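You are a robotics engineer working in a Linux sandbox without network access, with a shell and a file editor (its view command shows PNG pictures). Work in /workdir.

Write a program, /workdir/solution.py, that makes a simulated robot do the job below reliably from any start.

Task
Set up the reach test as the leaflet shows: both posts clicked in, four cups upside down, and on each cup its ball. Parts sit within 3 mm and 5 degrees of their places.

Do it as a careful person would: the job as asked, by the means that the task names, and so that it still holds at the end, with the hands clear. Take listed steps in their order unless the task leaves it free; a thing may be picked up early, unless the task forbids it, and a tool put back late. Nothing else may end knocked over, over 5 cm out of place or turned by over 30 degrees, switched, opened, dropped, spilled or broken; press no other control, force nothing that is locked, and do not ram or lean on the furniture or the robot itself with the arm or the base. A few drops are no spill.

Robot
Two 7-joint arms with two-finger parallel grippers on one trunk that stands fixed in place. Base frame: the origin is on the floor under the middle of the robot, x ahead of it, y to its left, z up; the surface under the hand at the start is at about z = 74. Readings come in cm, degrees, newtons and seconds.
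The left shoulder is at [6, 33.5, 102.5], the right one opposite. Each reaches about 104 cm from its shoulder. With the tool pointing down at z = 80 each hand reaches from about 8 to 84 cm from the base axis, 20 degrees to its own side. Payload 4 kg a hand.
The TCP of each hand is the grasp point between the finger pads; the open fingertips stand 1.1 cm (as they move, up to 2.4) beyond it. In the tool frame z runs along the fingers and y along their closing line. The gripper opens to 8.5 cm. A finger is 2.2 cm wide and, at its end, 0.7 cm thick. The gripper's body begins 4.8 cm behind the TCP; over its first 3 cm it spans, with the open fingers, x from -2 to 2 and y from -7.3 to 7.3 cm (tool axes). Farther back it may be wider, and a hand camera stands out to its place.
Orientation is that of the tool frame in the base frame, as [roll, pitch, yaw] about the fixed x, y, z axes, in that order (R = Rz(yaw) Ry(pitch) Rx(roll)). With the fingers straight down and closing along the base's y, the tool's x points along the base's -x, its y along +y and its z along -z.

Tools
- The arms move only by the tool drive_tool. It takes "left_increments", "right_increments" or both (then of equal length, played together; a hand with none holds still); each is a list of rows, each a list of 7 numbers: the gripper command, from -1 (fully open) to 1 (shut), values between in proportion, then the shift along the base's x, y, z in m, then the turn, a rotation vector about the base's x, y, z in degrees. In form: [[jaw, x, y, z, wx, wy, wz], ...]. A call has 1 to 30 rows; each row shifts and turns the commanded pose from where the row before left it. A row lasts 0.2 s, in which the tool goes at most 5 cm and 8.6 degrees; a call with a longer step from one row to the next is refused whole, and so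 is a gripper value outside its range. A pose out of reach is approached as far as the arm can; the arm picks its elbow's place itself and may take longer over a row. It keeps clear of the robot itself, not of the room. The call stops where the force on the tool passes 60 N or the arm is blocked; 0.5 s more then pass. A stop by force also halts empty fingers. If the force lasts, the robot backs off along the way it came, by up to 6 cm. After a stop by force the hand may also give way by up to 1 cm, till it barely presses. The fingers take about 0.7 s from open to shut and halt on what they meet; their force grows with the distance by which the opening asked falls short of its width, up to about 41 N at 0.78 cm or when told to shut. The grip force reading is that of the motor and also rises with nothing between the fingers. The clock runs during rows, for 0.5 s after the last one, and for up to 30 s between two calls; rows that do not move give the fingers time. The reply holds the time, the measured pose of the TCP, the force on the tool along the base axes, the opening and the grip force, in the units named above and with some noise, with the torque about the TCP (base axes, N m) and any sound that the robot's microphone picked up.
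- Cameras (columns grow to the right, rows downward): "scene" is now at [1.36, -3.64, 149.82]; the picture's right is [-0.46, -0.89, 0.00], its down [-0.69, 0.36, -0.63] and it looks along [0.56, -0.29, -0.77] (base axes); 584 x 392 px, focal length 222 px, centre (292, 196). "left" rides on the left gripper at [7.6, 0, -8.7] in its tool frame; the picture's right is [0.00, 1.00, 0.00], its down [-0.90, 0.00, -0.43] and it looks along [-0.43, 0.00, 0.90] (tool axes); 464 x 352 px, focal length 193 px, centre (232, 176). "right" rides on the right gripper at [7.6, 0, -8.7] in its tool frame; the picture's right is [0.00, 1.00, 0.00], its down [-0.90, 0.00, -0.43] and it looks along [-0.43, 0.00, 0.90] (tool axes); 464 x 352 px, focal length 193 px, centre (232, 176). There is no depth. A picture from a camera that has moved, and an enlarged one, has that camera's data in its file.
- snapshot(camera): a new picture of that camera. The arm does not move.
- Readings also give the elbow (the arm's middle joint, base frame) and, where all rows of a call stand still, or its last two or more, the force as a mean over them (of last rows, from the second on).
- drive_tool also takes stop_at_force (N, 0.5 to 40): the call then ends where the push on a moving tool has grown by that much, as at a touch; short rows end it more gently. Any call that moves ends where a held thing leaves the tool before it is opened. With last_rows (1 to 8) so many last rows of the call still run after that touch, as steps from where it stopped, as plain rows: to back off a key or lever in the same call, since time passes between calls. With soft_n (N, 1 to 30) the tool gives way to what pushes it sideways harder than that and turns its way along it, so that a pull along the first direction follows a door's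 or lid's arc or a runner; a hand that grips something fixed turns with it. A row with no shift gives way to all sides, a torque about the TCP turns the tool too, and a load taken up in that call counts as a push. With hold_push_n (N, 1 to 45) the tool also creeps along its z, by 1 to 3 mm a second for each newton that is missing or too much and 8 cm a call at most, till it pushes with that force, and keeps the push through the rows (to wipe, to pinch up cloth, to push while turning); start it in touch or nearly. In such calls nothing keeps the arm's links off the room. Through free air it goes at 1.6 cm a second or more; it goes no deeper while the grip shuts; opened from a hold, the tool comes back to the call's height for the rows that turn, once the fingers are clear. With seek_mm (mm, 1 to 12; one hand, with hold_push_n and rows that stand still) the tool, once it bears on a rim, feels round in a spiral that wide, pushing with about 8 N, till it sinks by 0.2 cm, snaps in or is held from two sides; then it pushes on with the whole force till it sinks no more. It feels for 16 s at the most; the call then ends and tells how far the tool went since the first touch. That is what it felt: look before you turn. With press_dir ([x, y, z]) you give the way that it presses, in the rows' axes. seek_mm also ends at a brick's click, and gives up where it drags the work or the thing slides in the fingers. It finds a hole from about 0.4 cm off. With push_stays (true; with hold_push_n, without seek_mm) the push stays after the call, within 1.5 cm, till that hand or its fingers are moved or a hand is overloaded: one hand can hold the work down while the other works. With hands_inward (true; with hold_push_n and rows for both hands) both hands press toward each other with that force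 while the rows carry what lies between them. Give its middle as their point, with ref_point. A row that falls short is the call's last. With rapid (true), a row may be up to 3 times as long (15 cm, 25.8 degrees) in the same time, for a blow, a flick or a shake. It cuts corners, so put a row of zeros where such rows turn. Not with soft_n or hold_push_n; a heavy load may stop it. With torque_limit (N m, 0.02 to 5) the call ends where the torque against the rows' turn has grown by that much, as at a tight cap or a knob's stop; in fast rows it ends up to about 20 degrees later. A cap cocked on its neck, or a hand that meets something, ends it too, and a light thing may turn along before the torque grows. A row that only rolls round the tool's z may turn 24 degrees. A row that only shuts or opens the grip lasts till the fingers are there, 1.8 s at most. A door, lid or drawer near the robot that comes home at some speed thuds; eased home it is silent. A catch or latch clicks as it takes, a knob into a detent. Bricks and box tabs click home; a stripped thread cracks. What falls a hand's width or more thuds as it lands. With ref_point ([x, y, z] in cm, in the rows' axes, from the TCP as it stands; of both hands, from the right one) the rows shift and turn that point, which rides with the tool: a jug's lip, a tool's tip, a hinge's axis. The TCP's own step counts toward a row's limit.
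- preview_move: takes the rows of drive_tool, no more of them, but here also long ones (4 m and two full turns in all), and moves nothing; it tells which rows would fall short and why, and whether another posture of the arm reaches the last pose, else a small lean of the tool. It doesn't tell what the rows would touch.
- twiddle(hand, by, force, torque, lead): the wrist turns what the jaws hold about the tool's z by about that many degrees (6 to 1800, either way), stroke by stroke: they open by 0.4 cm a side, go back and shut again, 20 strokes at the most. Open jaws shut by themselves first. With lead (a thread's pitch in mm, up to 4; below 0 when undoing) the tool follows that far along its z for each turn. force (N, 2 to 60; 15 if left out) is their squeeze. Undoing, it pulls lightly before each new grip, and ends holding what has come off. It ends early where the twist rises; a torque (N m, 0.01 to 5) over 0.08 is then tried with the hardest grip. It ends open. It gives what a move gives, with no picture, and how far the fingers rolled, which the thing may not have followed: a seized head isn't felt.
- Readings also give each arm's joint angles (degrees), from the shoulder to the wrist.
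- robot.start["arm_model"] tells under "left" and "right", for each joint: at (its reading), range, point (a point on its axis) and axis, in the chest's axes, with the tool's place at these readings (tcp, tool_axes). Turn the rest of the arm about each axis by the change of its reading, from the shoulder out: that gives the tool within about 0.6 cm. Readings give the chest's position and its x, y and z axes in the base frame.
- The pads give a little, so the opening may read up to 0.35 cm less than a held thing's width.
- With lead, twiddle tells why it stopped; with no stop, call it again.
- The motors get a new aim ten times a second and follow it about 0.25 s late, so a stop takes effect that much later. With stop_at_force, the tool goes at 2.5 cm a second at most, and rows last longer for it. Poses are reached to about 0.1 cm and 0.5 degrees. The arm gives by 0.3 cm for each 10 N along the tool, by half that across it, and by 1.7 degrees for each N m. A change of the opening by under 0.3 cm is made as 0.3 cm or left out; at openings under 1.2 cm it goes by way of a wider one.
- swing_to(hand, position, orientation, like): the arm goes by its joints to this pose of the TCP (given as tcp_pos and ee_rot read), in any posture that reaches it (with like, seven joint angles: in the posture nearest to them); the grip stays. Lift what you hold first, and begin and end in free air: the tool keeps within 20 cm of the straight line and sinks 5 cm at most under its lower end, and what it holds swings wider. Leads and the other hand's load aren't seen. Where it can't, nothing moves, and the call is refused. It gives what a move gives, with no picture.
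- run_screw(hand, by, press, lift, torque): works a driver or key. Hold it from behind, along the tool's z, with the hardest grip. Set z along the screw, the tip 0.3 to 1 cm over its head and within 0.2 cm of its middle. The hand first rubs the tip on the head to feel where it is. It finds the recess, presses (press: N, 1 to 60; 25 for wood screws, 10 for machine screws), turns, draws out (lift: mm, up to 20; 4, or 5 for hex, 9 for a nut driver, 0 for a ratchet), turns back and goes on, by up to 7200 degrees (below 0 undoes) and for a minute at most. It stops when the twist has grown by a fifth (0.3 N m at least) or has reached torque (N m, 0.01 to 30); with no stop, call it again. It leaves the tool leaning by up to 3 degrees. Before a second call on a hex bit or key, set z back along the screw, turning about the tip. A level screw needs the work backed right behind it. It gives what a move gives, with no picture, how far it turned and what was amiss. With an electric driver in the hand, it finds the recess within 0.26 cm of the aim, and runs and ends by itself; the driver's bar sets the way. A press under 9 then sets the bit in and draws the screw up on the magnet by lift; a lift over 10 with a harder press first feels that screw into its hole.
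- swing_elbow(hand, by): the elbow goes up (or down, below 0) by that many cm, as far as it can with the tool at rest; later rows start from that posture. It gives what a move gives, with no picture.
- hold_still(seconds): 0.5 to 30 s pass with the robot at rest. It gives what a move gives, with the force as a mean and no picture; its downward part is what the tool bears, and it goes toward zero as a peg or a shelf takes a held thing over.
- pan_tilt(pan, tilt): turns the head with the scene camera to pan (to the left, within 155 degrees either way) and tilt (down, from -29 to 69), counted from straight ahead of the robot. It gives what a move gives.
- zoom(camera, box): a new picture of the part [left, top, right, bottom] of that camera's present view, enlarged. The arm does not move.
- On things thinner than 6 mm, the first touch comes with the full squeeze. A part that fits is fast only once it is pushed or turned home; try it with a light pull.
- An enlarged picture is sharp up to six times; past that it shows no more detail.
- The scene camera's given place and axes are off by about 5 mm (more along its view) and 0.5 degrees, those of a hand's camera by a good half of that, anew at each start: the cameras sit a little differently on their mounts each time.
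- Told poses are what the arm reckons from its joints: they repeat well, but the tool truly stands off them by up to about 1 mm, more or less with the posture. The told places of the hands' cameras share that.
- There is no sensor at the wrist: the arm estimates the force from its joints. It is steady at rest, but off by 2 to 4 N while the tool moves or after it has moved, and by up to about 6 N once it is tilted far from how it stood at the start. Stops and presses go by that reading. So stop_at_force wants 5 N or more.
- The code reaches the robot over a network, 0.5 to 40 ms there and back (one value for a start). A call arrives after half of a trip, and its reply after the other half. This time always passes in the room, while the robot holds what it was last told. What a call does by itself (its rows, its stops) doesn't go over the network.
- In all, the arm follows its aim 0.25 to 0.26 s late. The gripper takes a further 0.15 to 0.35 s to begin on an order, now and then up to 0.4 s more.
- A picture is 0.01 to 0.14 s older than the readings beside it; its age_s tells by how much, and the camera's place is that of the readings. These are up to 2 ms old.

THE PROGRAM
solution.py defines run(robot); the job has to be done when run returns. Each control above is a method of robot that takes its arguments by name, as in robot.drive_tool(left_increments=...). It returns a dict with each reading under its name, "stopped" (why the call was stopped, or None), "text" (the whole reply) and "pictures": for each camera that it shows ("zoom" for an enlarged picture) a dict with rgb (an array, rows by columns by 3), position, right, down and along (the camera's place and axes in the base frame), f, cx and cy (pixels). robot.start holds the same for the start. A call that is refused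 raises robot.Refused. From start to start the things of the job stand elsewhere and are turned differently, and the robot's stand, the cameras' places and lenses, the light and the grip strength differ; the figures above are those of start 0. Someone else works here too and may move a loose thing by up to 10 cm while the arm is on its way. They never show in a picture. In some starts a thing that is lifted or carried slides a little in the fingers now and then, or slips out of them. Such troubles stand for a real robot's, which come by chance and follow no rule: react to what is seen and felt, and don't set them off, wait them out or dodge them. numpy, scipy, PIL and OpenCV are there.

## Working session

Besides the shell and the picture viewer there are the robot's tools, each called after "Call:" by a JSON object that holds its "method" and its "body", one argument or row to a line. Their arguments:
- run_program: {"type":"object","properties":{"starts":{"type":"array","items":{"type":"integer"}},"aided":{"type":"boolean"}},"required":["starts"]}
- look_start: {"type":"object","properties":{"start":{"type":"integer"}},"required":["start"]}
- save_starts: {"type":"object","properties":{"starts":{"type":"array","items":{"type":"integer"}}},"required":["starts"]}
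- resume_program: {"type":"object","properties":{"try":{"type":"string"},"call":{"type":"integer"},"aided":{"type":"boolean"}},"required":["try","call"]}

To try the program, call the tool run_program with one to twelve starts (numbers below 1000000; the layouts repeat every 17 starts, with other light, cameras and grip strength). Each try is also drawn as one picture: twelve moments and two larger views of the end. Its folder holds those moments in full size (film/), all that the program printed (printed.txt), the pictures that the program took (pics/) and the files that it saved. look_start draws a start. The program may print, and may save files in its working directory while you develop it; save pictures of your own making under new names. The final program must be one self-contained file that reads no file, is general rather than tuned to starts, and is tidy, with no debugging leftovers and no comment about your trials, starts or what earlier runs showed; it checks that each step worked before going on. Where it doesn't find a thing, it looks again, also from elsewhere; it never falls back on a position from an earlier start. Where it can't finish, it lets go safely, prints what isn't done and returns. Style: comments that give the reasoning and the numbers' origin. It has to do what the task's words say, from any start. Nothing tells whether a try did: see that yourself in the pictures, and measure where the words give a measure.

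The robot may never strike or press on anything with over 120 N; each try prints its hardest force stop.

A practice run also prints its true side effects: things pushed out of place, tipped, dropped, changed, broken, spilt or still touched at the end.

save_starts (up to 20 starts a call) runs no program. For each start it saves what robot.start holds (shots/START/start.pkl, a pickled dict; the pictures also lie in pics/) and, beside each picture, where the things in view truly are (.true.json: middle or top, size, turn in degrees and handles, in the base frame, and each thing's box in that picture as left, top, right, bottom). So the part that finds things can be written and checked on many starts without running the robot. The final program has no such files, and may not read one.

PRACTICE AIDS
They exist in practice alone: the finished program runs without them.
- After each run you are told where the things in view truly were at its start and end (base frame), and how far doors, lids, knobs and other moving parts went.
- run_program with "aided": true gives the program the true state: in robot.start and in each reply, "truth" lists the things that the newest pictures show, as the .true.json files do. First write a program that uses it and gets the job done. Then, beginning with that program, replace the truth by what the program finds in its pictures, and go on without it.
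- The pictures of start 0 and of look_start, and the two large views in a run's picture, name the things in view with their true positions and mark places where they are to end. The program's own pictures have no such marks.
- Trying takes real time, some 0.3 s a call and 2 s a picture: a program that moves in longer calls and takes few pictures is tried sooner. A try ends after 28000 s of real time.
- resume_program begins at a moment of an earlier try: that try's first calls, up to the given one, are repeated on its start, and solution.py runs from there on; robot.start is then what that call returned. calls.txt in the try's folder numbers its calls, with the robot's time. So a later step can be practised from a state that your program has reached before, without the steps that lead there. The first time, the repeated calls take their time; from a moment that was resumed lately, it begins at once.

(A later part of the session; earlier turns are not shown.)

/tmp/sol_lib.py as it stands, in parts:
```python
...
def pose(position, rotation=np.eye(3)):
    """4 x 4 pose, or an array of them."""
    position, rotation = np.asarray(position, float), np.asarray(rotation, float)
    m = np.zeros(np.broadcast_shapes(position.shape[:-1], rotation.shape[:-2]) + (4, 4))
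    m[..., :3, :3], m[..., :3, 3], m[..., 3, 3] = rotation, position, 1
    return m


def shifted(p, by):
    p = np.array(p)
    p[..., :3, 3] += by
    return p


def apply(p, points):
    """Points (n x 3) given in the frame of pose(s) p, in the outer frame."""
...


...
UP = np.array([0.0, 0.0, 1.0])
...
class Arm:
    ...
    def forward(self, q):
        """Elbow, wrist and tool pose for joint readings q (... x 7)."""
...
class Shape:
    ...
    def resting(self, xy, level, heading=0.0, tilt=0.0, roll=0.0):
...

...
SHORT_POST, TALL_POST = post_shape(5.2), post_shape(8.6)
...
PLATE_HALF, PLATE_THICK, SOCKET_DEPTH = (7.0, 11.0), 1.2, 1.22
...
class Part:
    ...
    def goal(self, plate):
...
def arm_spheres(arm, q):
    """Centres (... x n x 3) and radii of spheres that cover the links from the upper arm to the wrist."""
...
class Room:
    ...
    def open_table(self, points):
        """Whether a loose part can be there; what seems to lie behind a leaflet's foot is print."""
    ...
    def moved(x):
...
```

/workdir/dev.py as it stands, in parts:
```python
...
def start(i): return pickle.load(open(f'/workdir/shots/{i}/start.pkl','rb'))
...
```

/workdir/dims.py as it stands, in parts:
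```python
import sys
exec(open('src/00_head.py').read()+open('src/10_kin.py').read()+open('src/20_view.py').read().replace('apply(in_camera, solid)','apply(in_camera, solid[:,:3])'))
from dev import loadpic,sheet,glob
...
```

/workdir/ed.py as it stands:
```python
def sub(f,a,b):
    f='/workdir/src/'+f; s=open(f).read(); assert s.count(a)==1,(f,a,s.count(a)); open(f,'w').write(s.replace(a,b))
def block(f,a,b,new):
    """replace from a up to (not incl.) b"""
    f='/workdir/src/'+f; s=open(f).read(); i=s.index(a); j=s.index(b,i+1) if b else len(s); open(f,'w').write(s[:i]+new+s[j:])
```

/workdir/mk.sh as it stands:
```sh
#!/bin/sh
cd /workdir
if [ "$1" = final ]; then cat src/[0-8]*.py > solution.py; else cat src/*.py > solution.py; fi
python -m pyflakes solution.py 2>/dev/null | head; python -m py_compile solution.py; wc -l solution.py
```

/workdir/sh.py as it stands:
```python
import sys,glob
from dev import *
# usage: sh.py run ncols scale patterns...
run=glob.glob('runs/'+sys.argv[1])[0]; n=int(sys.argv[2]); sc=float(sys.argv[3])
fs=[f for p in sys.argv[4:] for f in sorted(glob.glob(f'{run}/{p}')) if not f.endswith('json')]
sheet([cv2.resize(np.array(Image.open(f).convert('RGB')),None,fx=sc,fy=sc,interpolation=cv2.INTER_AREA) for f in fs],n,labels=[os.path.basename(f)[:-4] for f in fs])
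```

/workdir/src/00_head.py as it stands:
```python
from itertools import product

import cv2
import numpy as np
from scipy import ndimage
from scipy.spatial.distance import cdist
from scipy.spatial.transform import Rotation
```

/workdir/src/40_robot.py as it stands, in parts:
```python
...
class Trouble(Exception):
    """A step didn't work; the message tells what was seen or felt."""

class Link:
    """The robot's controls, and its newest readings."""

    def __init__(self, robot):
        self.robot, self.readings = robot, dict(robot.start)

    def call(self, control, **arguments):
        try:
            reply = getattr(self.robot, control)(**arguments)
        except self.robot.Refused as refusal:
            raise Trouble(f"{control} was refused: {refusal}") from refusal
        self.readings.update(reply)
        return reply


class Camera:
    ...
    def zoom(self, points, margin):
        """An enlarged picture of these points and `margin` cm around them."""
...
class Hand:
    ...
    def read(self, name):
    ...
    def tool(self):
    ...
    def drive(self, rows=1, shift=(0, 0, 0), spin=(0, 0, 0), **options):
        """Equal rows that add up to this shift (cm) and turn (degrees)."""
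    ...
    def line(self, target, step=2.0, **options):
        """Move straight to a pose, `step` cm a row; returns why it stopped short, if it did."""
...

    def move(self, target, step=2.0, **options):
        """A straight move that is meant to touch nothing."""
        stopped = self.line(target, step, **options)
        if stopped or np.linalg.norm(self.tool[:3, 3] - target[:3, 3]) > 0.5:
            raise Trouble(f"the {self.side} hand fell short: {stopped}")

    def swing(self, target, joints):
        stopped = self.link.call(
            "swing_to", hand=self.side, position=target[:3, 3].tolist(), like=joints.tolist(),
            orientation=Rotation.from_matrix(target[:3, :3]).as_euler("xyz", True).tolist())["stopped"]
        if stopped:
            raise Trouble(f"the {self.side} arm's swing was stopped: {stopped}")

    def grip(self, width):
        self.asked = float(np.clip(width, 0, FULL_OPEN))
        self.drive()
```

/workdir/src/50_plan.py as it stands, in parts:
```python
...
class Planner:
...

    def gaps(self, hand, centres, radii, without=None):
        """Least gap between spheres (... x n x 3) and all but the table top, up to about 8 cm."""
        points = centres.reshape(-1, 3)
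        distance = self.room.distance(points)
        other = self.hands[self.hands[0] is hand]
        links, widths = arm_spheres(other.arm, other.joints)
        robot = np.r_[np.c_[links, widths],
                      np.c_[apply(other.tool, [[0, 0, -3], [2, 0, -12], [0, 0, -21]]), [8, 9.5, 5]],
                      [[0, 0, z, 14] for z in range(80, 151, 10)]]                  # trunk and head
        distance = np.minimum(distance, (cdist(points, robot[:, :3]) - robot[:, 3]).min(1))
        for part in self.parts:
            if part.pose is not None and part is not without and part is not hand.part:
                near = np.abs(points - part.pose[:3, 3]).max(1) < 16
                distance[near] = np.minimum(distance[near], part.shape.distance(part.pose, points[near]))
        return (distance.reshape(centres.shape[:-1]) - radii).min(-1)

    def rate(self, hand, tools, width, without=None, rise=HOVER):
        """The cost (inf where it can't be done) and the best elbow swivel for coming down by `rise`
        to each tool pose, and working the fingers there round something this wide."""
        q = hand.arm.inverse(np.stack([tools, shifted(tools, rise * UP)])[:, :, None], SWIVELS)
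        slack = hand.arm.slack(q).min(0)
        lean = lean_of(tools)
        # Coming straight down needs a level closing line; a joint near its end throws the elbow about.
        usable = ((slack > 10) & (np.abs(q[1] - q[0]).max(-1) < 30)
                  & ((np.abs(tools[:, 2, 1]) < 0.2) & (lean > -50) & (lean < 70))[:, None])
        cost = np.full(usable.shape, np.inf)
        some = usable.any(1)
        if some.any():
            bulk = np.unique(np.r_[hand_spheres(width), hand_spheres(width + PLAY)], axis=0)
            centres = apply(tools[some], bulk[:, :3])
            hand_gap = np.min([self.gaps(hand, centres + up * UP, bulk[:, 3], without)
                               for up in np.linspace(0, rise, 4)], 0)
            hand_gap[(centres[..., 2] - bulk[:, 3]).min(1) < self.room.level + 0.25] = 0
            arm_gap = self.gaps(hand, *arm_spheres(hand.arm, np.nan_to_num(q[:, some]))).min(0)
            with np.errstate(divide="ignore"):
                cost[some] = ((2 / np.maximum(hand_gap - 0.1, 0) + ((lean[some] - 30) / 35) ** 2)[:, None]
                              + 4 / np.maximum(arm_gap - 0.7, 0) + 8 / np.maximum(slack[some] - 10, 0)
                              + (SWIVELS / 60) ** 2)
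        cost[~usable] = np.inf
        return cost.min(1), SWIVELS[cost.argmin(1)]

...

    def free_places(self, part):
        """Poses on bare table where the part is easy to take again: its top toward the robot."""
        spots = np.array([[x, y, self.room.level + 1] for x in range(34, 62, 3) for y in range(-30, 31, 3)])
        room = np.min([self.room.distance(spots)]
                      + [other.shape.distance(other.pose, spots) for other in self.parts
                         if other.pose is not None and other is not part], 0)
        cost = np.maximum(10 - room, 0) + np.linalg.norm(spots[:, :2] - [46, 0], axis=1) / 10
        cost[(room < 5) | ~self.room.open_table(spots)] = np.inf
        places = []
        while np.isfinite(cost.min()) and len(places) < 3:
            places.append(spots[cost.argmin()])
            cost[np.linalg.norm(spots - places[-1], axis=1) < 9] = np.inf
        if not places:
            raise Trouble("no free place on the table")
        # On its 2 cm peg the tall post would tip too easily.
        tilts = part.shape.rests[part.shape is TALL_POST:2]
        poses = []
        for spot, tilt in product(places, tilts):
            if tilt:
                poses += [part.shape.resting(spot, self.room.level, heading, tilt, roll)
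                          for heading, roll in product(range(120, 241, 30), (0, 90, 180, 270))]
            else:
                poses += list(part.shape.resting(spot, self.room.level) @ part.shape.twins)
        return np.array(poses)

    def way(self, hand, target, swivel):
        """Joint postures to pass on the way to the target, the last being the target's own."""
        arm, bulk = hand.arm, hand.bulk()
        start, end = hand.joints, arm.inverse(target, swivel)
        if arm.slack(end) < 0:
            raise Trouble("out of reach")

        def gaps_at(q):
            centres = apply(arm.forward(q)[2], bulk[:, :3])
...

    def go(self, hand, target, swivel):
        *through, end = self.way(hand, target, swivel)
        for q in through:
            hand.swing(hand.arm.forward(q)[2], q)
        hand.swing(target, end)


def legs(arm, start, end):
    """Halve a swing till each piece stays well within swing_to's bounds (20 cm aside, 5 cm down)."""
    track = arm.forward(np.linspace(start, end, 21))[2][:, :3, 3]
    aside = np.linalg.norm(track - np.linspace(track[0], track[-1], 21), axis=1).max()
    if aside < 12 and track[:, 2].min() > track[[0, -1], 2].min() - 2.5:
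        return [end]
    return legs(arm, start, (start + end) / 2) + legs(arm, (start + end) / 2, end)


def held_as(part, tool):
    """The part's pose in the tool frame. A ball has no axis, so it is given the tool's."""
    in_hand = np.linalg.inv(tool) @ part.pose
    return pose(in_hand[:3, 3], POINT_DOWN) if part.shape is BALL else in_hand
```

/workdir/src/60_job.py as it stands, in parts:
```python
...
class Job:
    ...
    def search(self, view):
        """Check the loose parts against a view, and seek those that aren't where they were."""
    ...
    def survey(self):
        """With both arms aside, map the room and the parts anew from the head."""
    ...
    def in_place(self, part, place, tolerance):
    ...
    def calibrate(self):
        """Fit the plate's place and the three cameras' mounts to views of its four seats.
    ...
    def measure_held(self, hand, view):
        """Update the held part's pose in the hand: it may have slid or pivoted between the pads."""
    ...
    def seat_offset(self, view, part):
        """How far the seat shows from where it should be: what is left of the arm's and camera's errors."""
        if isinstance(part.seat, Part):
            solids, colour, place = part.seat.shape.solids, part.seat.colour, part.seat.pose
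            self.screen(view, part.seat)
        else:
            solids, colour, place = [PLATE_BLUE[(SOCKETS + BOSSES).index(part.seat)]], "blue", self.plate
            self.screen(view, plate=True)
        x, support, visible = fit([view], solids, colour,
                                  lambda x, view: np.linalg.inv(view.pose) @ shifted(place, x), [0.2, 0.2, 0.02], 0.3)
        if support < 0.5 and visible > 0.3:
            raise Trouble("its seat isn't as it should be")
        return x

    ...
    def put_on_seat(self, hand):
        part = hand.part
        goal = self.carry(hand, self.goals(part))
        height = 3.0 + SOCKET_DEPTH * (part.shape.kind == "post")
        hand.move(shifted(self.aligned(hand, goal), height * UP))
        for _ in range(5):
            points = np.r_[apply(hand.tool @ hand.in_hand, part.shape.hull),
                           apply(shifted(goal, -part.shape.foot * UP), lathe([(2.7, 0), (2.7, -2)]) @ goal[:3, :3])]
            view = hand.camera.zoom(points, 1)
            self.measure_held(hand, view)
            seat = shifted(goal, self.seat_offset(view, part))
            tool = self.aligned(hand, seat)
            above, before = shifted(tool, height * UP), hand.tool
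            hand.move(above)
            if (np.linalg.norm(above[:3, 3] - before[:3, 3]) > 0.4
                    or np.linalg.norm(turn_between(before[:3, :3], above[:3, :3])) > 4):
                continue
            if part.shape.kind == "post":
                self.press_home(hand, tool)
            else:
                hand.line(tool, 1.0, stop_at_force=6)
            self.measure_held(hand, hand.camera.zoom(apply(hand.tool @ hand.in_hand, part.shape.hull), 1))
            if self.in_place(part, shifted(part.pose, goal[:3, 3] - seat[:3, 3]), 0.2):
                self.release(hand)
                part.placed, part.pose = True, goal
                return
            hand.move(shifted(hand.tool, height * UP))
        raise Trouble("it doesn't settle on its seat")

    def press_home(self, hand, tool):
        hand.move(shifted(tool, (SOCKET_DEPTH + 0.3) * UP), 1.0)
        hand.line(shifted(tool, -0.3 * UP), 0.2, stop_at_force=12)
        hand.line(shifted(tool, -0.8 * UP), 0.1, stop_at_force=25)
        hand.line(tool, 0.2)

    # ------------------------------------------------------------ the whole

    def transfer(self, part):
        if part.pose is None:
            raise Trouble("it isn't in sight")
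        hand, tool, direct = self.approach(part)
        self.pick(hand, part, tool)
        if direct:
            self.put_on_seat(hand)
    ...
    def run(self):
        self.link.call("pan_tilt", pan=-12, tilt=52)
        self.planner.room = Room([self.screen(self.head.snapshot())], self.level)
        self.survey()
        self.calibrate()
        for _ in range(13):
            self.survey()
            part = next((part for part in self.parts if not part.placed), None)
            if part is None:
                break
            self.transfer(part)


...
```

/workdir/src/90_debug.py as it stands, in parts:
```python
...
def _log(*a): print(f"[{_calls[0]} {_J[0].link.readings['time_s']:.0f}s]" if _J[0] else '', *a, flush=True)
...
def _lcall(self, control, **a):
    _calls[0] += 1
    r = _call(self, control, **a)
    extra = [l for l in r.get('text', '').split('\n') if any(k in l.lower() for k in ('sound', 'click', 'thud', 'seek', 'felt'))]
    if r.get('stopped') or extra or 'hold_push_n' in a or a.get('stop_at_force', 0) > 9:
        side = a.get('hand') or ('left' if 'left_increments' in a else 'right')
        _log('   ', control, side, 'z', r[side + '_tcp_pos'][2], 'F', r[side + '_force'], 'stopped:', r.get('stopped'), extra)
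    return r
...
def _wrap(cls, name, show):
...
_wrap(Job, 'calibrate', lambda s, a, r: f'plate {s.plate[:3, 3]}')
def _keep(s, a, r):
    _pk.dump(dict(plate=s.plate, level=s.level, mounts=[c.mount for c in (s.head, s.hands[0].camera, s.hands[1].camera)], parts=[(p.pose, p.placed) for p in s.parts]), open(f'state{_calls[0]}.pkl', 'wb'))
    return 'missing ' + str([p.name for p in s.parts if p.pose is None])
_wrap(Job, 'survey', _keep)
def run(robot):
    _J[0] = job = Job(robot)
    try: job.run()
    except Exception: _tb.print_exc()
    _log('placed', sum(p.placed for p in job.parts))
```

```bash
cd /workdir && python - <<'EOF'
from ed import *
sub('40_robot.py','''class Link:''','''class Refusal(Trouble):
    """The robot refused a call; nothing has moved."""


class Link:''')
sub('40_robot.py','raise Trouble(f"{control} was refused','raise Refusal(f"{control} was refused')
block('50_plan.py','    def go(self','def held_as','''    def go(self, hand, target, swivel):
        stops = self.way(hand, target, swivel)
        while stops:
            try:
                hand.swing(hand.arm.forward(stops[0])[2] if stops[1:] else target, stops[0])
                stops.pop(0)
            except Refusal:
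                if np.abs(stops[0] - hand.joints).max() < 15:
                    raise
                stops.insert(0, (hand.joints + stops[0]) / 2)


def legs(arm, start, end):
    """Halve a swing till each piece is well within swing_to's bounds (20 cm aside, 5 cm down) and
    leaves no doubt about which way round the tool turns."""
    track = arm.forward(np.linspace(start, end, 21))[2][:, :3, 3]
    aside = np.linalg.norm(track - np.linspace(track[0], track[-1], 21), axis=1).max()
    if aside < 12 and track[:, 2].min() > track[[0, -1], 2].min() - 3 and np.abs(end - start).max() < 100:
        return [end]
    return legs(arm, start, (start + end) / 2) + legs(arm, (start + end) / 2, end)


''')
block('50_plan.py','    def gaps(self','    def rate(','''    def distance(self, points, without):
        """From points (n x 3) to the room and to all parts but those named; right up to about 8 cm."""
        distance = self.room.distance(points)
        for part in self.parts:
            if part.pose is not None and part not in without:
                near = np.abs(points - part.pose[:3, 3]).max(1) < 16
                distance[near] = np.minimum(distance[near], part.shape.distance(part.pose, points[near]))
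        return distance

    def gaps(self, hand, centres, radii, without=None):
        """Least gap between an arm's spheres (... x n x 3) and all but the table top."""
        other = self.hands[self.hands[0] is hand]
        robot = np.r_[np.column_stack(arm_spheres(other.arm, other.joints)),
                      np.c_[apply(other.tool, [[0, 0, -3], [2, 0, -12], [0, 0, -21]]), [8, 9.5, 5]],
                      [[0, 0, z, 14] for z in range(80, 151, 10)]]                  # trunk and head
        points = centres.reshape(-1, 3)
        distance = np.minimum(self.distance(points, (without, hand.part)),
                              (cdist(points, robot[:, :3]) - robot[:, 3]).min(1))
        return (distance.reshape(centres.shape[:-1]) - radii).min(-1)

''')
block('50_plan.py','    def free_places(','    def way(','''    def free_places(self, part):
        """Poses on bare table where the part is easy to take again: upright, or its top toward the robot."""
        shape, level = part.shape, self.room.level
        spots = np.array([[x, y, level + 1] for x in range(32, 60, 2) for y in range(-32, 31, 2)])
        space = np.where(self.room.open_table(spots), self.distance(spots, [part]), 0)
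        cost = np.maximum(8 - space, 0) + np.linalg.norm(spots[:, :2] - [44, -5], axis=1) / 10
        poses = []
        for _ in range(4):
            spot = spots[cost.argmin()]
            cost[np.linalg.norm(spots - spot, axis=1) < 9] = np.inf
            if shape is not TALL_POST:      # on its 2 cm peg that would tip too easily
                poses += list(shape.resting(spot, level) @ shape.twins)
            for tilt, heading, roll in product(shape.rests[1:2], range(120, 241, 30), (0, 90, 180, 270)):
                lying = shape.resting(spot, level, heading, tilt, roll)
                poses.append(shifted(lying, (shape.foot - 3) * lying[:3, 2] * [1, 1, 0]))
        poses, spheres = np.array(poses), shape.spheres()
        gap = self.distance(apply(poses, spheres[:, :3]).reshape(-1, 3), [part]).reshape(len(poses), -1)
        poses = poses[(gap - spheres[:, 3]).min(1) > 2]
        if not len(poses):
            raise Trouble("no free place on the table")
        return poses

''')
sub('60_job.py','''        self.survey()
        self.calibrate()
        for _ in range(13):''','''        self.survey()
        self.calibrate()
        self.work()

    def work(self):
        for _ in range(13):''')
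block('90_debug.py','def _keep',None,'''def _keep(s, a, r):
    _pk.dump(dict(plate=s.plate, level=s.level, mounts=[c.mount for c in (s.head, s.hands[0].camera, s.hands[1].camera)], parts=[(p.pose, p.placed) for p in s.parts], start=_S[0], asked=[h.asked for h in s.hands]), open(f'state{_calls[0]}.pkl', 'wb'))
    m = [p.name for p in s.parts if p.pose is None]
    return 'missing ' + str(m) if m else ''
_wrap(Job, 'survey', _keep)
_S = [None]
def run(robot):
    import os, types
    try:
        if set(robot.start.get('pictures', {})) >= {'left', 'right'}:
            _S[0] = robot.start
            _J[0] = job = Job(robot)
            job.run()
        else:
            f = open('/workdir/resume.txt').read().strip(); d = _pk.load(open('/workdir/runs/' + f, 'rb')); _S[0] = d['start']
            _calls[0] = int(f.split('state')[1][:-4])
            _J[0] = job = Job(types.SimpleNamespace(start=d['start']))
            job.link.robot = robot; job.link.readings.update(robot.start)
            job.plate, job.level = d['plate'], d['level']
            for c, m in zip((job.head, job.hands[0].camera, job.hands[1].camera), d['mounts']): c.mount = m
            for p, (a, b) in zip(job.parts, d['parts']): p.pose, p.placed = a, b
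            for h, a in zip(job.hands, d['asked']): h.asked = a
            job.work()
    except Exception: print(''.join(_tb.format_exc().splitlines(True)[-7:]))
    _log('placed', sum(p.placed for p in job.parts))
    _so.stdout.write('.\\n' * 0)
import sys as _so
''')
EOF
./mk.sh
```

```text
1372 solution.py
```

Call:
{"method": "run_program", "body": {
  "starts": [0]
}}

```text
start 0: the program ran to its end; ended at 138 s after 73 calls; force stops 0; side effects: none; picture: runs/013_start0/film.png
truly, at the start (base frame, cm): target cup middle [47.7, 6.0, 76.2], turned 93.0 degrees; target ball middle [38.7, -18.4, 76.0], turned -66.0 degrees; target cup middle [68.5, 3.7, 76.2], turned 121.0 degrees; target ball middle [69.6, -24.4, 76.0], turned 69.0 degrees; target cup middle [60.4, 5.0, 76.2], turned 103.0 degrees; target ball middle [54.4, -23.8, 76.0], turned -176.0 degrees; target cup middle [36.0, 1.9, 76.2], turned 92.0 degrees; target ball middle [64.5, -40.6, 76.0], turned 0.0 degrees; short post middle [37.4, -7.3, 76.6], turned 106.0 degrees; tall post middle [67.0, -14.5, 75.9], turned 140.0 degrees; ball holder middle [59.0, -30.5, 74.5], turned -90.0 degrees; gripper finger middle [49.1, 29.0, 75.8], turned -90.0 degrees; gripper finger middle [53.9, 29.0, 75.8], turned -90.0 degrees; finger stand middle [51.5, 29.5, 74.7], turned -90.0 degrees; joint pin middle [48.9, 38.5, 74.8], turned -90.0 degrees; gripper palm middle [68.5, 27.7, 76.3], turned -90.0 degrees
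truly, at the end (base frame, cm): target cup middle [47.7, 6.0, 76.2], turned 93.0 degrees; target ball middle [38.7, -18.4, 76.0], turned -66.0 degrees; target cup middle [68.5, 3.7, 76.2], turned 121.0 degrees; target ball middle [69.6, -24.4, 76.0], turned 69.0 degrees; target cup middle [60.4, 5.0, 76.2], turned 103.0 degrees; target ball middle [54.4, -23.8, 76.0], turned -176.0 degrees; target cup middle [36.0, 1.9, 76.2], turned 92.0 degrees; target ball middle [64.5, -40.6, 76.0], turned 0.0 degrees; short post middle [37.4, -7.3, 76.6], turned 106.0 degrees; tall post middle [59.4, -18.7, 79.6], turned 90.0 degrees; ball holder middle [59.0, -30.5, 74.5], turned -90.0 degrees; reach test leaflet middle [86.2, -17.7, 87.3], turned -92.0 degrees
s] way right [47.73 -8.97 90.67] roll -15 lean 45 sw -15 legs 1 (0.0)
[27 52s] way right [ 52. -34. 114.] roll -60 lean -0 sw 0 legs 1 (0.0)
[28 57s]   fit#1 calibrate blue x=[-0.53  0.41  0.09  0.14  0.35 -0.5  -0.41 -0.53  0.26 -0.11 -0.19  0.08 -0.75  0.13 -0.2   0.16] sup=0.95 vis=1.00
[29 57s]   fit#2 calibrate blue x=[ 0.01  0.4   0.17 -0.4  -0.25 -0.21] sup=1.00 vis=1.00
[29 57s] calibrate plate [ 56.11 -11.04  75.23] (3.3)
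[31 57s] best_picking tall post at [ 69.49 -16.64  76.69] tilt 77 seated=True cost inf  (0.0)
[31 57s] best_picking tall post at [ 69.49 -16.64  76.69] tilt 77 seated=False cost 6.7 right [ 69.12 -16.32  77.62] roll -40 lean 28 sw 0 (0.2)
[32 62s] way right [ 69.12 -16.32  83.62] roll -40 lean 28 sw 0 legs 1 (0.0)
[34 65s]   fit#3 approach blue x=[ 0.08 -0.06 -0.07 -0.06] sup=0.98 vis=1.00
[37 69s]   fit#4 pick blue x=[-0.   -0.01 -0.04 -0.02] sup=0.98 vis=0.98
[38 70s] grip 0.00 -> 5.33 F 38.2 (0.0)
[39 72s] way right [50.1  19.45 83.56] roll 120 lean 28 sw 0 legs 3 (0.0)
[43 84s]   fit#5 measure_held blue x=[ 0.18 -0.06 -0.05 -0.1  -0.73  1.09] sup=0.90 vis=0.86
[47 90s] way right [ 52.   -34.   114.03] roll -60 lean -0 sw 0 legs 4 (0.0)
[52 103s]   fit#6 search black x=[-0.01  0.01 -0.   -5.82] sup=0.67 vis=1.00
[52 103s] best_picking tall post at [49.73 19.84 76.7 ] tilt 77 seated=True cost 5.8 left [49.59 20.11 77.7 ] roll 119 lean -17 sw -15 (0.0)
[53 105s] way left [49.59 20.11 83.7 ] roll 119 lean -17 sw -15 legs 1 (0.0)
[55 109s]   fit#7 approach blue x=[ 0.17 -0.08 -0.01  0.51] sup=1.00 vis=1.00
[58 112s]   fit#8 pick blue x=[ 0.02 -0.01  0.03  0.  ] sup=0.93 vis=1.00
[59 114s] grip 0.00 -> 5.36 F 40.6 (0.0)
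[60 115s] way left [ 59.48 -17.89  89.42] roll -90 lean 60 sw 0 legs 3 (0.0)
[65 128s]   fit#9 measure_held blue x=[-0.06  0.08  0.09  0.76 -0.32 -0.5 ] sup=0.93 vis=0.91
[65 128s]   fit#10 seat_offset blue x=[ 0.04  0.16 -0.  ] sup=1.00 vis=1.00
[68 132s]     drive_tool left z 83.47 F [-1.3, -2.6, -1.5] stopped: None []
[69 135s]     drive_tool left z 83.4 F [-3.1, -1.5, 7.7] stopped: None []
[71 135s]   fit#11 measure_held blue x=[-0.01 -0.02 -0.13  1.1  -2.77  0.6 ] sup=0.87 vis=0.71
    ~~~~~~~~~~~~^^^^^^
  File "solution.py", line 1221, in release
    hand.move(shifted(hand.tool, HOVER * UP))
    ~~~~~~~~~^^^^^^^^^^^^^^^^^^^^^^^^^^^^^^^^
  File "solution.py", line 773, in move
    raise Trouble(f"the {self.side} hand fell short: {stopped}")
<run_path>.Trouble: the left hand fell short: None

[73 138s] placed 0
```

```bash
cd /workdir && tail -10 runs/013_start0/calls.txt; python sh.py 013_start0 3 1 'f009*' 'f010*' 'f011*'; cat > solution.py <<'EOF'
def run(robot):
    print(robot.start['text'])
    def d(n,dz,**k):
        r=robot.drive_tool(left_increments=[[1,0,0,dz/100/n,0,0,0]]*n,**k)
        print(dz,r['time_s'],r['left_tcp_pos'],r['left_ee_rot'],r['left_force'],r['stopped'],[l for l in r['text'].split('\n') if not l.startswith(('left_','right_','chest','head','time_s'))])
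        return r
    d(3,0)
    for i in range(13):
        r=d(1,-0.2)
        if r['left_force'][2]>35: break
    d(3,0)
    for i in range(7): d(1,0.15)
    print(sorted(r))
EOF
```

```text
64 128.0 s drive_tool
65 128.0 s zoom
66 128.7 s drive_tool
67 129.8 s drive_tool
68 132.3 s drive_tool
69 134.6 s drive_tool
70 135.3 s drive_tool
71 135.3 s zoom
72 136.9 s drive_tool
73 138.0 s drive_tool
```

Call:
{"method": "resume_program", "body": {
  "try": "013_start0",
  "call": 67
}}

```text
start 0: the program ran to its end; ended at 146 s after 22 calls; force stops 0; side effects: wt post far is still touched; picture: runs/014_start0/film.png
truly, at the start (base frame, cm): target cup middle [47.7, 6.0, 76.2], turned 93.0 degrees; target ball middle [38.7, -18.4, 76.0], turned -66.0 degrees; target cup middle [68.5, 3.7, 76.2], turned 121.0 degrees; target ball middle [69.6, -24.4, 76.0], turned 69.0 degrees; target cup middle [60.4, 5.0, 76.2], turned 103.0 degrees; target ball middle [54.4, -23.8, 76.0], turned -176.0 degrees; target cup middle [36.0, 1.9, 76.2], turned 92.0 degrees; target ball middle [64.5, -40.6, 76.0], turned 0.0 degrees; short post middle [37.4, -7.3, 76.6], turned 106.0 degrees; tall post middle [67.0, -14.5, 75.9], turned 140.0 degrees; ball holder middle [59.0, -30.5, 74.5], turned -90.0 degrees; gripper finger middle [49.1, 29.0, 75.8], turned -90.0 degrees; gripper finger middle [53.9, 29.0, 75.8], turned -90.0 degrees; finger stand middle [51.5, 29.5, 74.7], turned -90.0 degrees; joint pin middle [48.9, 38.5, 74.8], turned -90.0 degrees; gripper palm middle [68.5, 27.7, 76.3], turned -90.0 degrees
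truly, at the end (base frame, cm): target cup middle [47.7, 6.0, 76.2], turned 93.0 degrees; target ball middle [38.7, -18.4, 76.0], turned -66.0 degrees; target cup middle [68.5, 3.7, 76.2], turned 121.0 degrees; target ball middle [69.6, -24.4, 76.0], turned 69.0 degrees; target cup middle [60.4, 5.0, 76.2], turned 103.0 degrees; target ball middle [54.4, -23.8, 76.0], turned -176.0 degrees; target cup middle [36.0, 1.9, 76.2], turned 92.0 degrees; target ball middle [64.5, -40.6, 76.0], turned 0.0 degrees; short post middle [37.4, -7.3, 76.6], turned 106.0 degrees; tall post middle [59.4, -18.8, 79.5], turned 90.0 degrees; ball holder middle [59.0, -30.5, 74.5], turned -90.0 degrees; reach test leaflet middle [86.2, -17.7, 87.3], turned -92.0 degrees
urn about the tool's z of: [320.0, -120.0]"]
-0.2 136.5 [59.5, -17.94, 84.44] [177.5, 60.2, 88.3] [-2.4, -2.0, 9.6] None ["left joints allow a turn about the tool's z of: [320.0, -120.0]"]
-0.2 137.2 [59.47, -17.95, 84.45] [177.4, 60.3, 88.2] [-2.9, -2.1, 11.8] None ["left joints allow a turn about the tool's z of: [320.0, -120.0]"]
-0.2 137.9 [59.4, -17.81, 83.29] [178.2, 60.0, 89.0] [-1.5, -3.7, -0.7] None ["left joints allow a turn about the tool's z of: [320.0, -120.0]", 'heard: snap']
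-0.2 138.6 [59.4, -17.81, 83.29] [178.2, 60.0, 89.0] [-2.3, -2.6, 2.4] None ["left joints allow a turn about the tool's z of: [320.0, -120.0]"]
-0.2 139.3 [59.4, -17.81, 83.29] [178.2, 60.0, 89.0] [-3.0, -1.8, 4.7] None ["left joints allow a turn about the tool's z of: [320.0, -120.0]"]
-0.2 140.0 [59.4, -17.81, 83.29] [178.2, 60.1, 89.0] [-3.7, -0.9, 7.0] None ["left joints allow a turn about the tool's z of: [320.0, -120.0]"]
0 141.1 [59.4, -17.81, 83.29] [178.2, 60.1, 89.0] [-3.8, -0.8, 7.0] None ["left joints allow a turn about the tool's z of: [320.0, -120.0]"]
0.15 141.8 [59.4, -17.81, 83.29] [178.2, 60.2, 89.0] [-3.4, -1.2, 5.9] None ["left joints allow a turn about the tool's z of: [320.0, -120.0]"]
0.15 142.5 [59.4, -17.81, 83.29] [178.2, 60.2, 89.0] [-2.6, -2.1, 3.4] None ["left joints allow a turn about the tool's z of: [320.0, -120.0]"]
0.15 143.2 [59.4, -17.81, 83.29] [178.2, 60.1, 89.0] [-2.3, -2.5, 2.3] None ["left joints allow a turn about the tool's z of: [320.0, -120.0]"]
0.15 143.9 [59.4, -17.81, 83.29] [178.2, 60.1, 89.0] [-1.6, -3.4, -0.1] None ["left joints allow a turn about the tool's z of: [320.0, -120.0]"]
0.15 144.6 [59.4, -17.81, 83.29] [178.2, 60.0, 89.0] [-1.1, -3.9, -1.3] None ["left joints allow a turn about the tool's z of: [320.0, -120.0]"]
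0.15 145.3 [59.4, -17.81, 83.29] [178.2, 59.9, 89.0] [-0.4, -5.3, -3.1] None ["left joints allow a turn about the tool's z of: [320.0, -120.0]"]
0.15 146.0 [59.4, -17.81, 83.3] [178.2, 59.9, 89.0] [0.1, -5.9, -4.3] None ["left joints allow a turn about the tool's z of: [320.0, -120.0]"]
['chest axes', 'chest position', 'head pan, tilt', "left joints allow a turn about the tool's z of", 'left_ee_rot', 'left_elbow', 'left_force', 'left_ft_torque', 'left_grip_force', 'left_grip_width', 'left_joint angles', 'left_tcp_pos', 'pictures', 'right_ee_rot', 'right_elbow', 'right_force', 'right_ft_torque', 'right_grip_force', 'right_grip_width', 'right_joint angles', 'right_tcp_pos', 'stopped', 'text', 'time_s']
```

View /workdir/v/a.png

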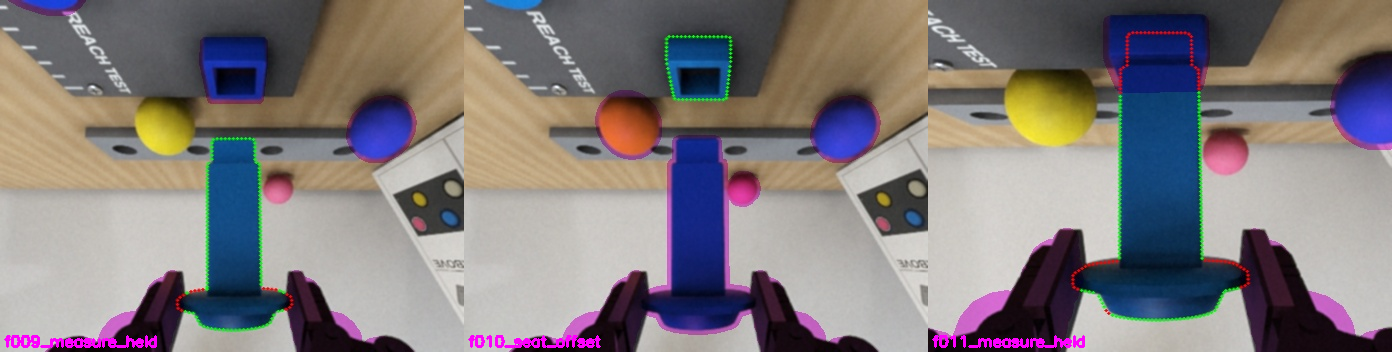

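```bash
cd /workdir && head -30 runs/014_start0/printed.txt | sed 's/\["left joints allow[^]]*\]"//' | cut -c1-170 | grep -v '^right\|^chest'
```

```text
time_s: 129.8
left_tcp_pos: [59.51, -17.66, 84.9]
left_ee_rot: [178.0, 59.5, 89.0]
left_force: [-1.1, -3.8, -2.9]
left_ft_torque: [0.15, 0.25, 0.3]
left_grip_width: 5.36
left_grip_force: 41.1
left_joint angles: [23.3, 60.2, -1.8, 76.5, -83.1, 50.3, -51.4]
left_elbow: [39.7, 18.99, 123.4]
left joints allow a turn about the tool's z of: [230.0, -120.0]
head pan, tilt: [-12.0, 51.9]
0 130.9 [59.51, -17.67, 84.88] [178.0, 59.5, 89.0] [-1.1, -3.8, -2.9] None ]
-0.2 131.6 [59.49, -17.66, 84.65] [178.1, 59.5, 89.0] [-1.7, -2.8, -4.1] None ]
-0.2 132.3 [59.49, -17.63, 84.53] [178.0, 59.5, 89.0] [-1.2, -2.9, -4.0] None ]
-0.2 133.0 [59.5, -17.65, 84.5] [178.0, 59.6, 89.0] [-1.6, -3.0, -1.0] None ]
-0.2 133.7 [59.51, -17.67, 84.49] [178.1, 59.5, 89.1] [-2.4, -2.0, 1.9] None ]
-0.2 134.4 [59.51, -17.71, 84.5] [177.8, 59.7, 88.8] [-1.5, -2.1, 3.8] None ]
-0.2 135.1 [59.5, -17.77, 84.49] [178.0, 59.9, 88.8] [-1.4, -2.6, 5.9] None ]
-0.2 135.8 [59.51, -17.89, 84.45] [177.7, 60.0, 88.6] [-1.5, -2.6, 7.4] None ]
-0.2 136.5 [59.5, -17.94, 84.44] [177.5, 60.2, 88.3] [-2.4, -2.0, 9.6] None ]
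```

```bash
cd /workdir && cat > solution.py <<'EOF'
import numpy as np
def run(robot):
    S=[robot.start]
    def d(n,v,tag=None,**k):
        t=S[0]['time_s']
        r=S[0]=robot.drive_tool(left_increments=[[1,*[float(x)/100/n for x in v],0,0,0]]*n,**k)
        if tag: print(tag,'%.0fs'%(r['time_s']-t),r['left_tcp_pos'],r['left_ee_rot'],r['left_force'],r['stopped'],[l for l in r['text'].split('\n') if not l.startswith(('left','right','chest','head','time_s'))])
        return np.array(r['left_tcp_pos'])
    def to(p,n=3):
        for _ in range(2): d(n,p-np.array(S[0]['left_tcp_pos'])); n=1
    ref=None
    for off in [None,(0,0),(.15,0),(0,.15),(0,-.15),(.3,0),(0,.3),(0,-.3)]:
        if off is not None: to(ref+[*off,1.5])
        p=d(20,[0,0,0],f'seek {off}',hold_push_n=25,seek_mm=4,press_dir=[0,0,-1])
        if off is None: d(3,[0,0,0],' rest')
        if ref is None or p[2]<ref[2]+.3:
            ref=p
            for k in range(10):
                q=d(2,[0,0,.5])
                if q[2]>p[2]+.5: break
                f=S[0]['left_force']
            print('  out after',k,f)
        to(ref+[0,0,2])
EOF
```

```text
(no output)
```

Call:
{"method": "resume_program", "body": {
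  "try": "013_start0",
  "call": 67
}}

```text
start 0: the program ran to its end; ended at 283 s after 64 calls; force stops 0; side effects: wt post far is still touched; picture: runs/015_start0/film.png
truly, at the start (base frame, cm): target cup middle [47.7, 6.0, 76.2], turned 93.0 degrees; target ball middle [38.7, -18.4, 76.0], turned -66.0 degrees; target cup middle [68.5, 3.7, 76.2], turned 121.0 degrees; target ball middle [69.6, -24.4, 76.0], turned 69.0 degrees; target cup middle [60.4, 5.0, 76.2], turned 103.0 degrees; target ball middle [54.4, -23.8, 76.0], turned -176.0 degrees; target cup middle [36.0, 1.9, 76.2], turned 92.0 degrees; target ball middle [64.5, -40.6, 76.0], turned 0.0 degrees; short post middle [37.4, -7.3, 76.6], turned 106.0 degrees; tall post middle [67.0, -14.5, 75.9], turned 140.0 degrees; ball holder middle [59.0, -30.5, 74.5], turned -90.0 degrees; gripper finger middle [49.1, 29.0, 75.8], turned -90.0 degrees; gripper finger middle [53.9, 29.0, 75.8], turned -90.0 degrees; finger stand middle [51.5, 29.5, 74.7], turned -90.0 degrees; joint pin middle [48.9, 38.5, 74.8], turned -90.0 degrees; gripper palm middle [68.5, 27.7, 76.3], turned -90.0 degrees
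truly, at the end (base frame, cm): target cup middle [47.7, 6.0, 76.2], turned 93.0 degrees; target ball middle [38.7, -18.4, 76.0], turned -66.0 degrees; target cup middle [68.5, 3.7, 76.2], turned 121.0 degrees; target ball middle [69.6, -24.4, 76.0], turned 69.0 degrees; target cup middle [60.4, 5.0, 76.2], turned 103.0 degrees; target ball middle [54.4, -23.8, 76.0], turned -176.0 degrees; target cup middle [36.0, 1.9, 76.2], turned 92.0 degrees; target ball middle [64.5, -40.6, 76.0], turned 0.0 degrees; short post middle [37.4, -7.3, 76.6], turned 106.0 degrees; tall post middle [59.3, -18.0, 81.7], turned 87.0 degrees; ball holder middle [59.0, -30.5, 74.5], turned -90.0 degrees; reach test leaflet middle [86.2, -17.7, 87.3], turned -92.0 degrees
seek None 18s [59.45, -18.06, 83.4] [178.0, 59.6, 88.4] [-1.7, 2.6, 3.1] None ['the left tool went since the first touch: [0.02, -0.37, -0.04]']
 rest 1s [59.44, -18.09, 83.4] [177.8, 59.6, 88.3] [-1.7, 2.4, 2.7] None []
  out after 2 [0.9, 0.1, -5.2]
seek (0, 0) 18s [59.19, -18.18, 83.4] [175.1, 59.9, 87.0] [7.7, 0.6, 2.0] None ['the left tool went since the first touch: [-0.23, -0.08, -0.04]']
  out after 2 [9.0, -0.9, -8.3]
seek (0.15, 0) 9s [59.43, -17.8, 83.24] [178.9, 60.8, 89.4] [-0.7, -2.9, -4.0] stopped in row 20 (left hand): it sank and bears again, or is held from two sides; the commanded pose is now the measured one ['the left tool went since the first touch: [0.17, 0.44, -1.24]', 'heard: snap', 'stopped in row 20 (left hand): it sank and bears again, or is held from two sides; the commanded pose is now the measured one']
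  out after 6 [9.6, -9.6, -22.6]
seek (0, 0.15) 5s [59.44, -17.83, 83.26] [-179.2, 62.1, 91.0] [0.3, -1.5, -2.8] stopped in row 20 (left hand): it sank and bears again, or is held from two sides; the commanded pose is now the measured one ['the left tool went since the first touch: [-0.06, -0.12, -1.22]', 'heard: snap', 'stopped in row 20 (left hand): it sank and bears again, or is held from two sides; the commanded pose is now the measured one']
  out after 5 [9.6, -10.6, -22.1]
seek (0, -0.15) 9s [60.21, -17.91, 84.45] [179.2, 62.5, 89.4] [0.6, -3.6, 1.0] None ['the left tool went since the first touch: [0.73, 0.08, -0.01]']
seek (0.3, 0) 7s [59.4, -17.8, 83.24] [-178.7, 64.0, 91.3] [0.5, -3.4, -2.5] stopped in row 20 (left hand): it sank and bears again, or is held from two sides; the commanded pose is now the measured one ['the left tool went since the first touch: [-0.34, 0.02, -1.22]', 'heard: snap', 'stopped in row 20 (left hand): it sank and bears again, or is held from two sides; the commanded pose is now the measured one']
  out after 5 [9.6, -8.2, -22.1]
seek (0, 0.3) 17s [59.22, -18.01, 84.32] [178.7, 64.0, 86.9] [5.1, -0.8, 1.9] None ['the left tool went since the first touch: [-0.27, -0.5, -0.09]']
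seek (0, -0.3) 17s [59.42, -18.6, 84.16] [-179.5, 64.2, 87.7] [-2.8, -3.9, 2.8] None ['the left tool went since the first touch: [-0.01, -0.39, -0.11]']
```

```bash
cd /workdir && python - <<'EOF'
from ed import *
sub('40_robot.py','''        self.robot, self.readings = robot, dict(robot.start)
''','''        self.robot, self.readings = robot, dict(robot.start)
        self.clicks = 0
''')
sub('40_robot.py','''        self.readings.update(reply)
''','''        self.readings.update(reply)
        self.clicks += bool(re.search(r"heard:.*(snap|click)", reply.get("text", "")))
''')
sub('00_head.py','from itertools','import re\nfrom itertools')
block('40_robot.py','    def move(','    def swing(','''    def move(self, target, step=2.0, **options):
        """A straight move that is meant to touch nothing. After a push the commanded pose lags
        behind the measured one, so the rest of the way may need a second go."""
        for _ in range(3):
            stopped = self.line(target, step, **options)
            short = np.linalg.norm(self.tool[:3, 3] - target[:3, 3])
            if stopped or short < 0.12:
                break
        if stopped or short > 0.4:
            raise Trouble(f"the {self.side} hand ended {short:.1f} cm short ({stopped or 'not stopped'})")

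    def height(self, over):
        return self.tool[2, 3] - over[2, 3]

''')
sub('60_job.py','''shifted(place, x), [0.2, 0.2, 0.02], 0.3)''','''shifted(place, x), [0.1, 0.1, 0.1], 0.3)''')
sub('60_job.py','''            if part.shape.kind == "post":
                self.press_home(hand, tool)
            else:
                hand.line(tool, 1.0, stop_at_force=6)
            self.measure_held(hand, hand.camera.zoom(apply(hand.tool @ hand.in_hand, part.shape.hull), 1))
            if self.in_place(part, shifted(part.pose, goal[:3, 3] - seat[:3, 3]), 0.2):
''','''            if part.shape.kind == "post":
                seated = self.click_in(hand, tool)
            else:
                hand.line(tool, 1.0, stop_at_force=6)
                self.measure_held(hand, hand.camera.zoom(apply(tool @ hand.in_hand, part.shape.hull), 1))
                seated = self.in_place(part, shifted(part.pose, goal[:3, 3] - seat[:3, 3]), 0.2)
            if seated:
''')
block('60_job.py','    def press_home','    # ------------------------------------------------------------ the whole','''    def click_in(self, hand, home):
        """Slide the peg into its socket and press it home; tells whether it clicked and holds."""
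        clicks, down = self.link.clicks, [0, 0, -1]
        hand.move(shifted(home, (SOCKET_DEPTH + 0.4) * UP), 1.0)
        hand.line(shifted(home, 0.2 * UP), 0.2, stop_at_force=8)
        if hand.height(home) > SOCKET_DEPTH / 2:        # it stands on the rim
            hand.drive(20, hold_push_n=20, seek_mm=3, press_dir=down)
        for force in (20, 28, 36):
            if self.link.clicks == clicks and hand.height(home) < SOCKET_DEPTH / 2:
                hand.drive(10, hold_push_n=force, press_dir=down)
        if self.link.clicks == clicks:
            return False
        # A light pull: a post that is home takes about 20 N to come out.
        pressed = hand.tool
        hand.line(shifted(pressed, 1.2 * UP), 0.1, stop_at_force=6)
        return hand.height(pressed) < 0.3

''')
sub('90_debug.py',"('sound', 'click', 'thud', 'seek', 'felt')","('heard', 'touch')")
sub('90_debug.py',"a.get('stop_at_force', 0) > 9","a.get('stop_at_force', 0) == 6")
sub('90_debug.py',"'stopped:', r.get('stopped'), extra)","'stopped:', str(r.get('stopped'))[:110], [e[:70] for e in extra])")
sub('90_debug.py',"    _so.stdout.write('.\\n' * 0)\nimport sys as _so\n","    print(' ' * 1500)\n")
EOF
./mk.sh; echo 013_start0/state52.pkl > resume.txt
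```

```text
1394 solution.py
```

Call:
{"method": "resume_program", "body": {
  "try": "013_start0",
  "call": 52
}}

```text
start 0: the program ran to its end; ended at 254 s after 83 calls; force stops 0; side effects: none; picture: runs/016_start0/film.png
truly, at the start (base frame, cm): target cup middle [47.7, 6.0, 76.2], turned 93.0 degrees; target ball middle [38.7, -18.4, 76.0], turned -66.0 degrees; target cup middle [68.5, 3.7, 76.2], turned 121.0 degrees; target ball middle [69.6, -24.4, 76.0], turned 69.0 degrees; target cup middle [60.4, 5.0, 76.2], turned 103.0 degrees; target ball middle [54.4, -23.8, 76.0], turned -176.0 degrees; target cup middle [36.0, 1.9, 76.2], turned 92.0 degrees; target ball middle [64.5, -40.6, 76.0], turned 0.0 degrees; short post middle [37.4, -7.3, 76.6], turned 106.0 degrees; tall post middle [67.0, -14.5, 75.9], turned 140.0 degrees; ball holder middle [59.0, -30.5, 74.5], turned -90.0 degrees; gripper finger middle [49.1, 29.0, 75.8], turned -90.0 degrees; gripper finger middle [53.9, 29.0, 75.8], turned -90.0 degrees; finger stand middle [51.5, 29.5, 74.7], turned -90.0 degrees; joint pin middle [48.9, 38.5, 74.8], turned -90.0 degrees; gripper palm middle [68.5, 27.7, 76.3], turned -90.0 degrees
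truly, at the end (base frame, cm): target cup middle [47.7, 6.0, 76.2], turned 93.0 degrees; target ball middle [38.7, -18.4, 76.0], turned -66.0 degrees; target cup middle [59.4, -8.4, 81.8], turned 48.0 degrees; target ball middle [69.6, -24.4, 76.0], turned 69.0 degrees; target cup middle [60.4, 5.0, 76.2], turned 103.0 degrees; target ball middle [54.4, -23.8, 76.0], turned -176.0 degrees; target cup middle [36.0, 1.9, 76.2], turned 92.0 degrees; target ball middle [64.5, -40.6, 76.0], turned 0.0 degrees; short post middle [59.4, -8.4, 77.8], turned -90.0 degrees; tall post middle [59.4, -18.8, 79.5], turned 90.0 degrees; gripper finger middle [49.1, 29.0, 75.8], turned -90.0 degrees; finger stand middle [51.5, 29.5, 74.7], turned -90.0 degrees; gripper finger middle [53.9, 29.0, 75.8], turned -90.0 degrees; joint pin middle [48.9, 38.5, 74.8], turned -90.0 degrees; ball holder middle [59.0, -30.5, 74.5], turned -90.0 degrees; joint pin middle [48.9, 43.5, 74.8], turned -90.0 degrees
0.2, -1.1, -1.5] stopped: None []
[123 224s]   fit#20 measure_held yellow x=[-0.01  0.   -0.05  0.63 -0.41  1.62] sup=0.88 vis=0.74
[125 226s] way left [ 52.    34.   114.03] roll 60 lean -0 sw 0 legs 4 (0.0)
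[131 242s]   fit#21 check_placed yellow x=[-0.04 -0.03 -0.    3.88] sup=1.00 vis=1.00
[131 242s]   fit#22 check_placed blue x=[ 0.01  0.   -0.    0.14] sup=1.00 vis=0.60
[131 242s] best_picking black cup at [36.    1.83 77.22] tilt 0 seated=True cost 3.7 right [36.6   1.59 78.35] roll 159 lean 30 sw 0 (0.3)
[132 244s] way right [36.6   1.59 84.35] roll 159 lean 30 sw 0 legs 2 (0.0)
[135 254s]   fit#23 approach black x=[ 0.04  0.   -0.02  6.61] sup=0.43 vis=1.00
    ~~~~~~~~~~~~~^^^^^^
  File "solution.py", line 1295, in transfer
    hand, tool, direct = self.approach(part)
                         ~~~~~~~~~~~~~^^^^^^
  File "solution.py", line 1162, in approach
    raise Trouble("it is no longer where it was")
<run_path>.Trouble: it is no longer where it was

[135 254s] placed 3
```

```bash
cd /workdir && grep -v ' way ' runs/016_start0/printed.txt | head -36 | cut -c1-230; python sh.py 016_start0 4 0.75 'f01[0-9]*' 'f02*'
```

```text
[54 103s] best_picking tall post at [49.74 19.84 76.7 ] tilt 77 seated=True cost 5.8 left [49.59 20.12 77.7 ] roll 119 lean -17 sw -15 (0.1)
[57 109s]   fit#1 approach blue x=[ 0.18 -0.11  0.01  0.55] sup=1.00 vis=1.00
[60 112s]   fit#2 pick blue x=[ 0.03 -0.    0.02 -0.04] sup=0.94 vis=1.00
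[61 114s] grip 0.00 -> 5.36 F 40.7 (0.0)
[67 128s]   fit#3 measure_held blue x=[-0.07  0.07  0.08  0.9  -0.16 -0.46] sup=0.94 vis=0.91
[67 128s]   fit#4 seat_offset blue x=[ 0.02  0.08 -0.07] sup=1.00 vis=1.00
[71 134s]     drive_tool left z 83.29 F [-7.0, 3.6, 20.4] stopped: None ['heard: snap']
[72 135s]     drive_tool left z 83.29 F [-2.1, -0.8, -3.0] stopped: stopped in row 2 (left hand): the force on the tool changed by as much as was asked; the commanded pose now li []
[80 149s]   fit#5 check_placed blue x=[ 0.02  0.   -0.   -0.21] sup=1.00 vis=0.60
[80 149s] best_picking short post at [37.45 -7.42 78.27] tilt 0 seated=True cost 2.9 right [37.78 -7.82 79.18] roll 129 lean 30 sw 0 (0.2)
[84 161s]   fit#6 approach blue x=[-0.05  0.03 -0.04  6.76] sup=0.99 vis=1.00
[84 161s]   fit#7 approach blue x=[ -0.05   0.03  -0.04 -22.75] sup=1.00 vis=1.00
[84 161s]   fit#8 approach blue x=[-0.04  0.02 -0.03 35.52] sup=1.00 vis=1.00
[87 164s]   fit#9 pick blue x=[ 0.02  0.05 -0.01  1.16] sup=0.99 vis=1.00
[87 164s]   fit#10 pick blue x=[  0.04   0.03  -0.   -11.11] sup=0.70 vis=1.00
[87 164s]   fit#11 pick blue x=[ 0.01  0.05 -0.01 30.96] sup=0.99 vis=1.00
[88 166s] grip 0.00 -> 5.36 F 40.8 (0.0)
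[94 176s]   fit#12 measure_held blue x=[-0.14 -0.    0.12 -0.03  0.07  0.41] sup=1.00 vis=0.59
[94 176s]   fit#13 seat_offset blue x=[-0.03  0.05  0.  ] sup=1.00 vis=1.00
[98 182s]     drive_tool right z 80.52 F [-3.6, -3.5, 20.7] stopped: None []
[99 185s]     drive_tool right z 80.42 F [-6.2, -4.7, 27.4] stopped: None ['heard: snap']
[100 186s]     drive_tool right z 80.42 F [0.5, -1.8, 2.4] stopped: stopped in row 2 (right hand): the force on the tool changed by as much as was asked; the commanded pose now l []
[105 192s]   fit#14 check_placed blue x=[-0.04  0.01 -0.   -2.45] sup=1.00 vis=0.67
[105 192s]   fit#15 check_placed blue x=[ 0.02  0.   -0.   -0.01] sup=1.00 vis=0.59
[105 192s] best_picking yellow cup at [68.46  3.68 77.22] tilt 0 seated=True cost 4.0 left [68.12  3.68 78.48] roll -0 lean 15 sw 15 (0.2)
[108 197s]   fit#16 approach yellow x=[-0.06  0.05 -0.05 -2.11] sup=0.89 vis=1.00
[111 200s]   fit#17 pick yellow x=[ -0.04   0.01  -0.02 -10.72] sup=0.89 vis=1.00
[112 202s] grip 3.60 -> 3.82 F 6.5 (0.0)
[120 221s]   fit#18 measure_held yellow x=[ 0.08 -0.03  0.06  0.09 -3.74 -0.76] sup=0.92 vis=0.74
[120 221s]   fit#19 seat_offset blue x=[ 0.    0.2  -0.01] sup=1.00 vis=0.45
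[122 224s]     drive_tool left z 84.18 F [-0.2, -1.1, -1.5] stopped: None []
[123 224s]   fit#20 measure_held yellow x=[-0.01  0.   -0.05  0.63 -0.41  1.62] sup=0.88 vis=0.74
[131 242s]   fit#21 check_placed yellow x=[-0.04 -0.03 -0.    3.88] sup=1.00 vis=1.00
[131 242s]   fit#22 check_placed blue x=[ 0.01  0.   -0.    0.14] sup=1.00 vis=0.60
[131 242s] best_picking black cup at [36.    1.83 77.22] tilt 0 seated=True cost 3.7 right [36.6   1.59 78.35] roll 159 lean 30 sw 0 (0.3)
[135 254s]   fit#23 approach black x=[ 0.04  0.   -0.02  6.61] sup=0.43 vis=1.00
```

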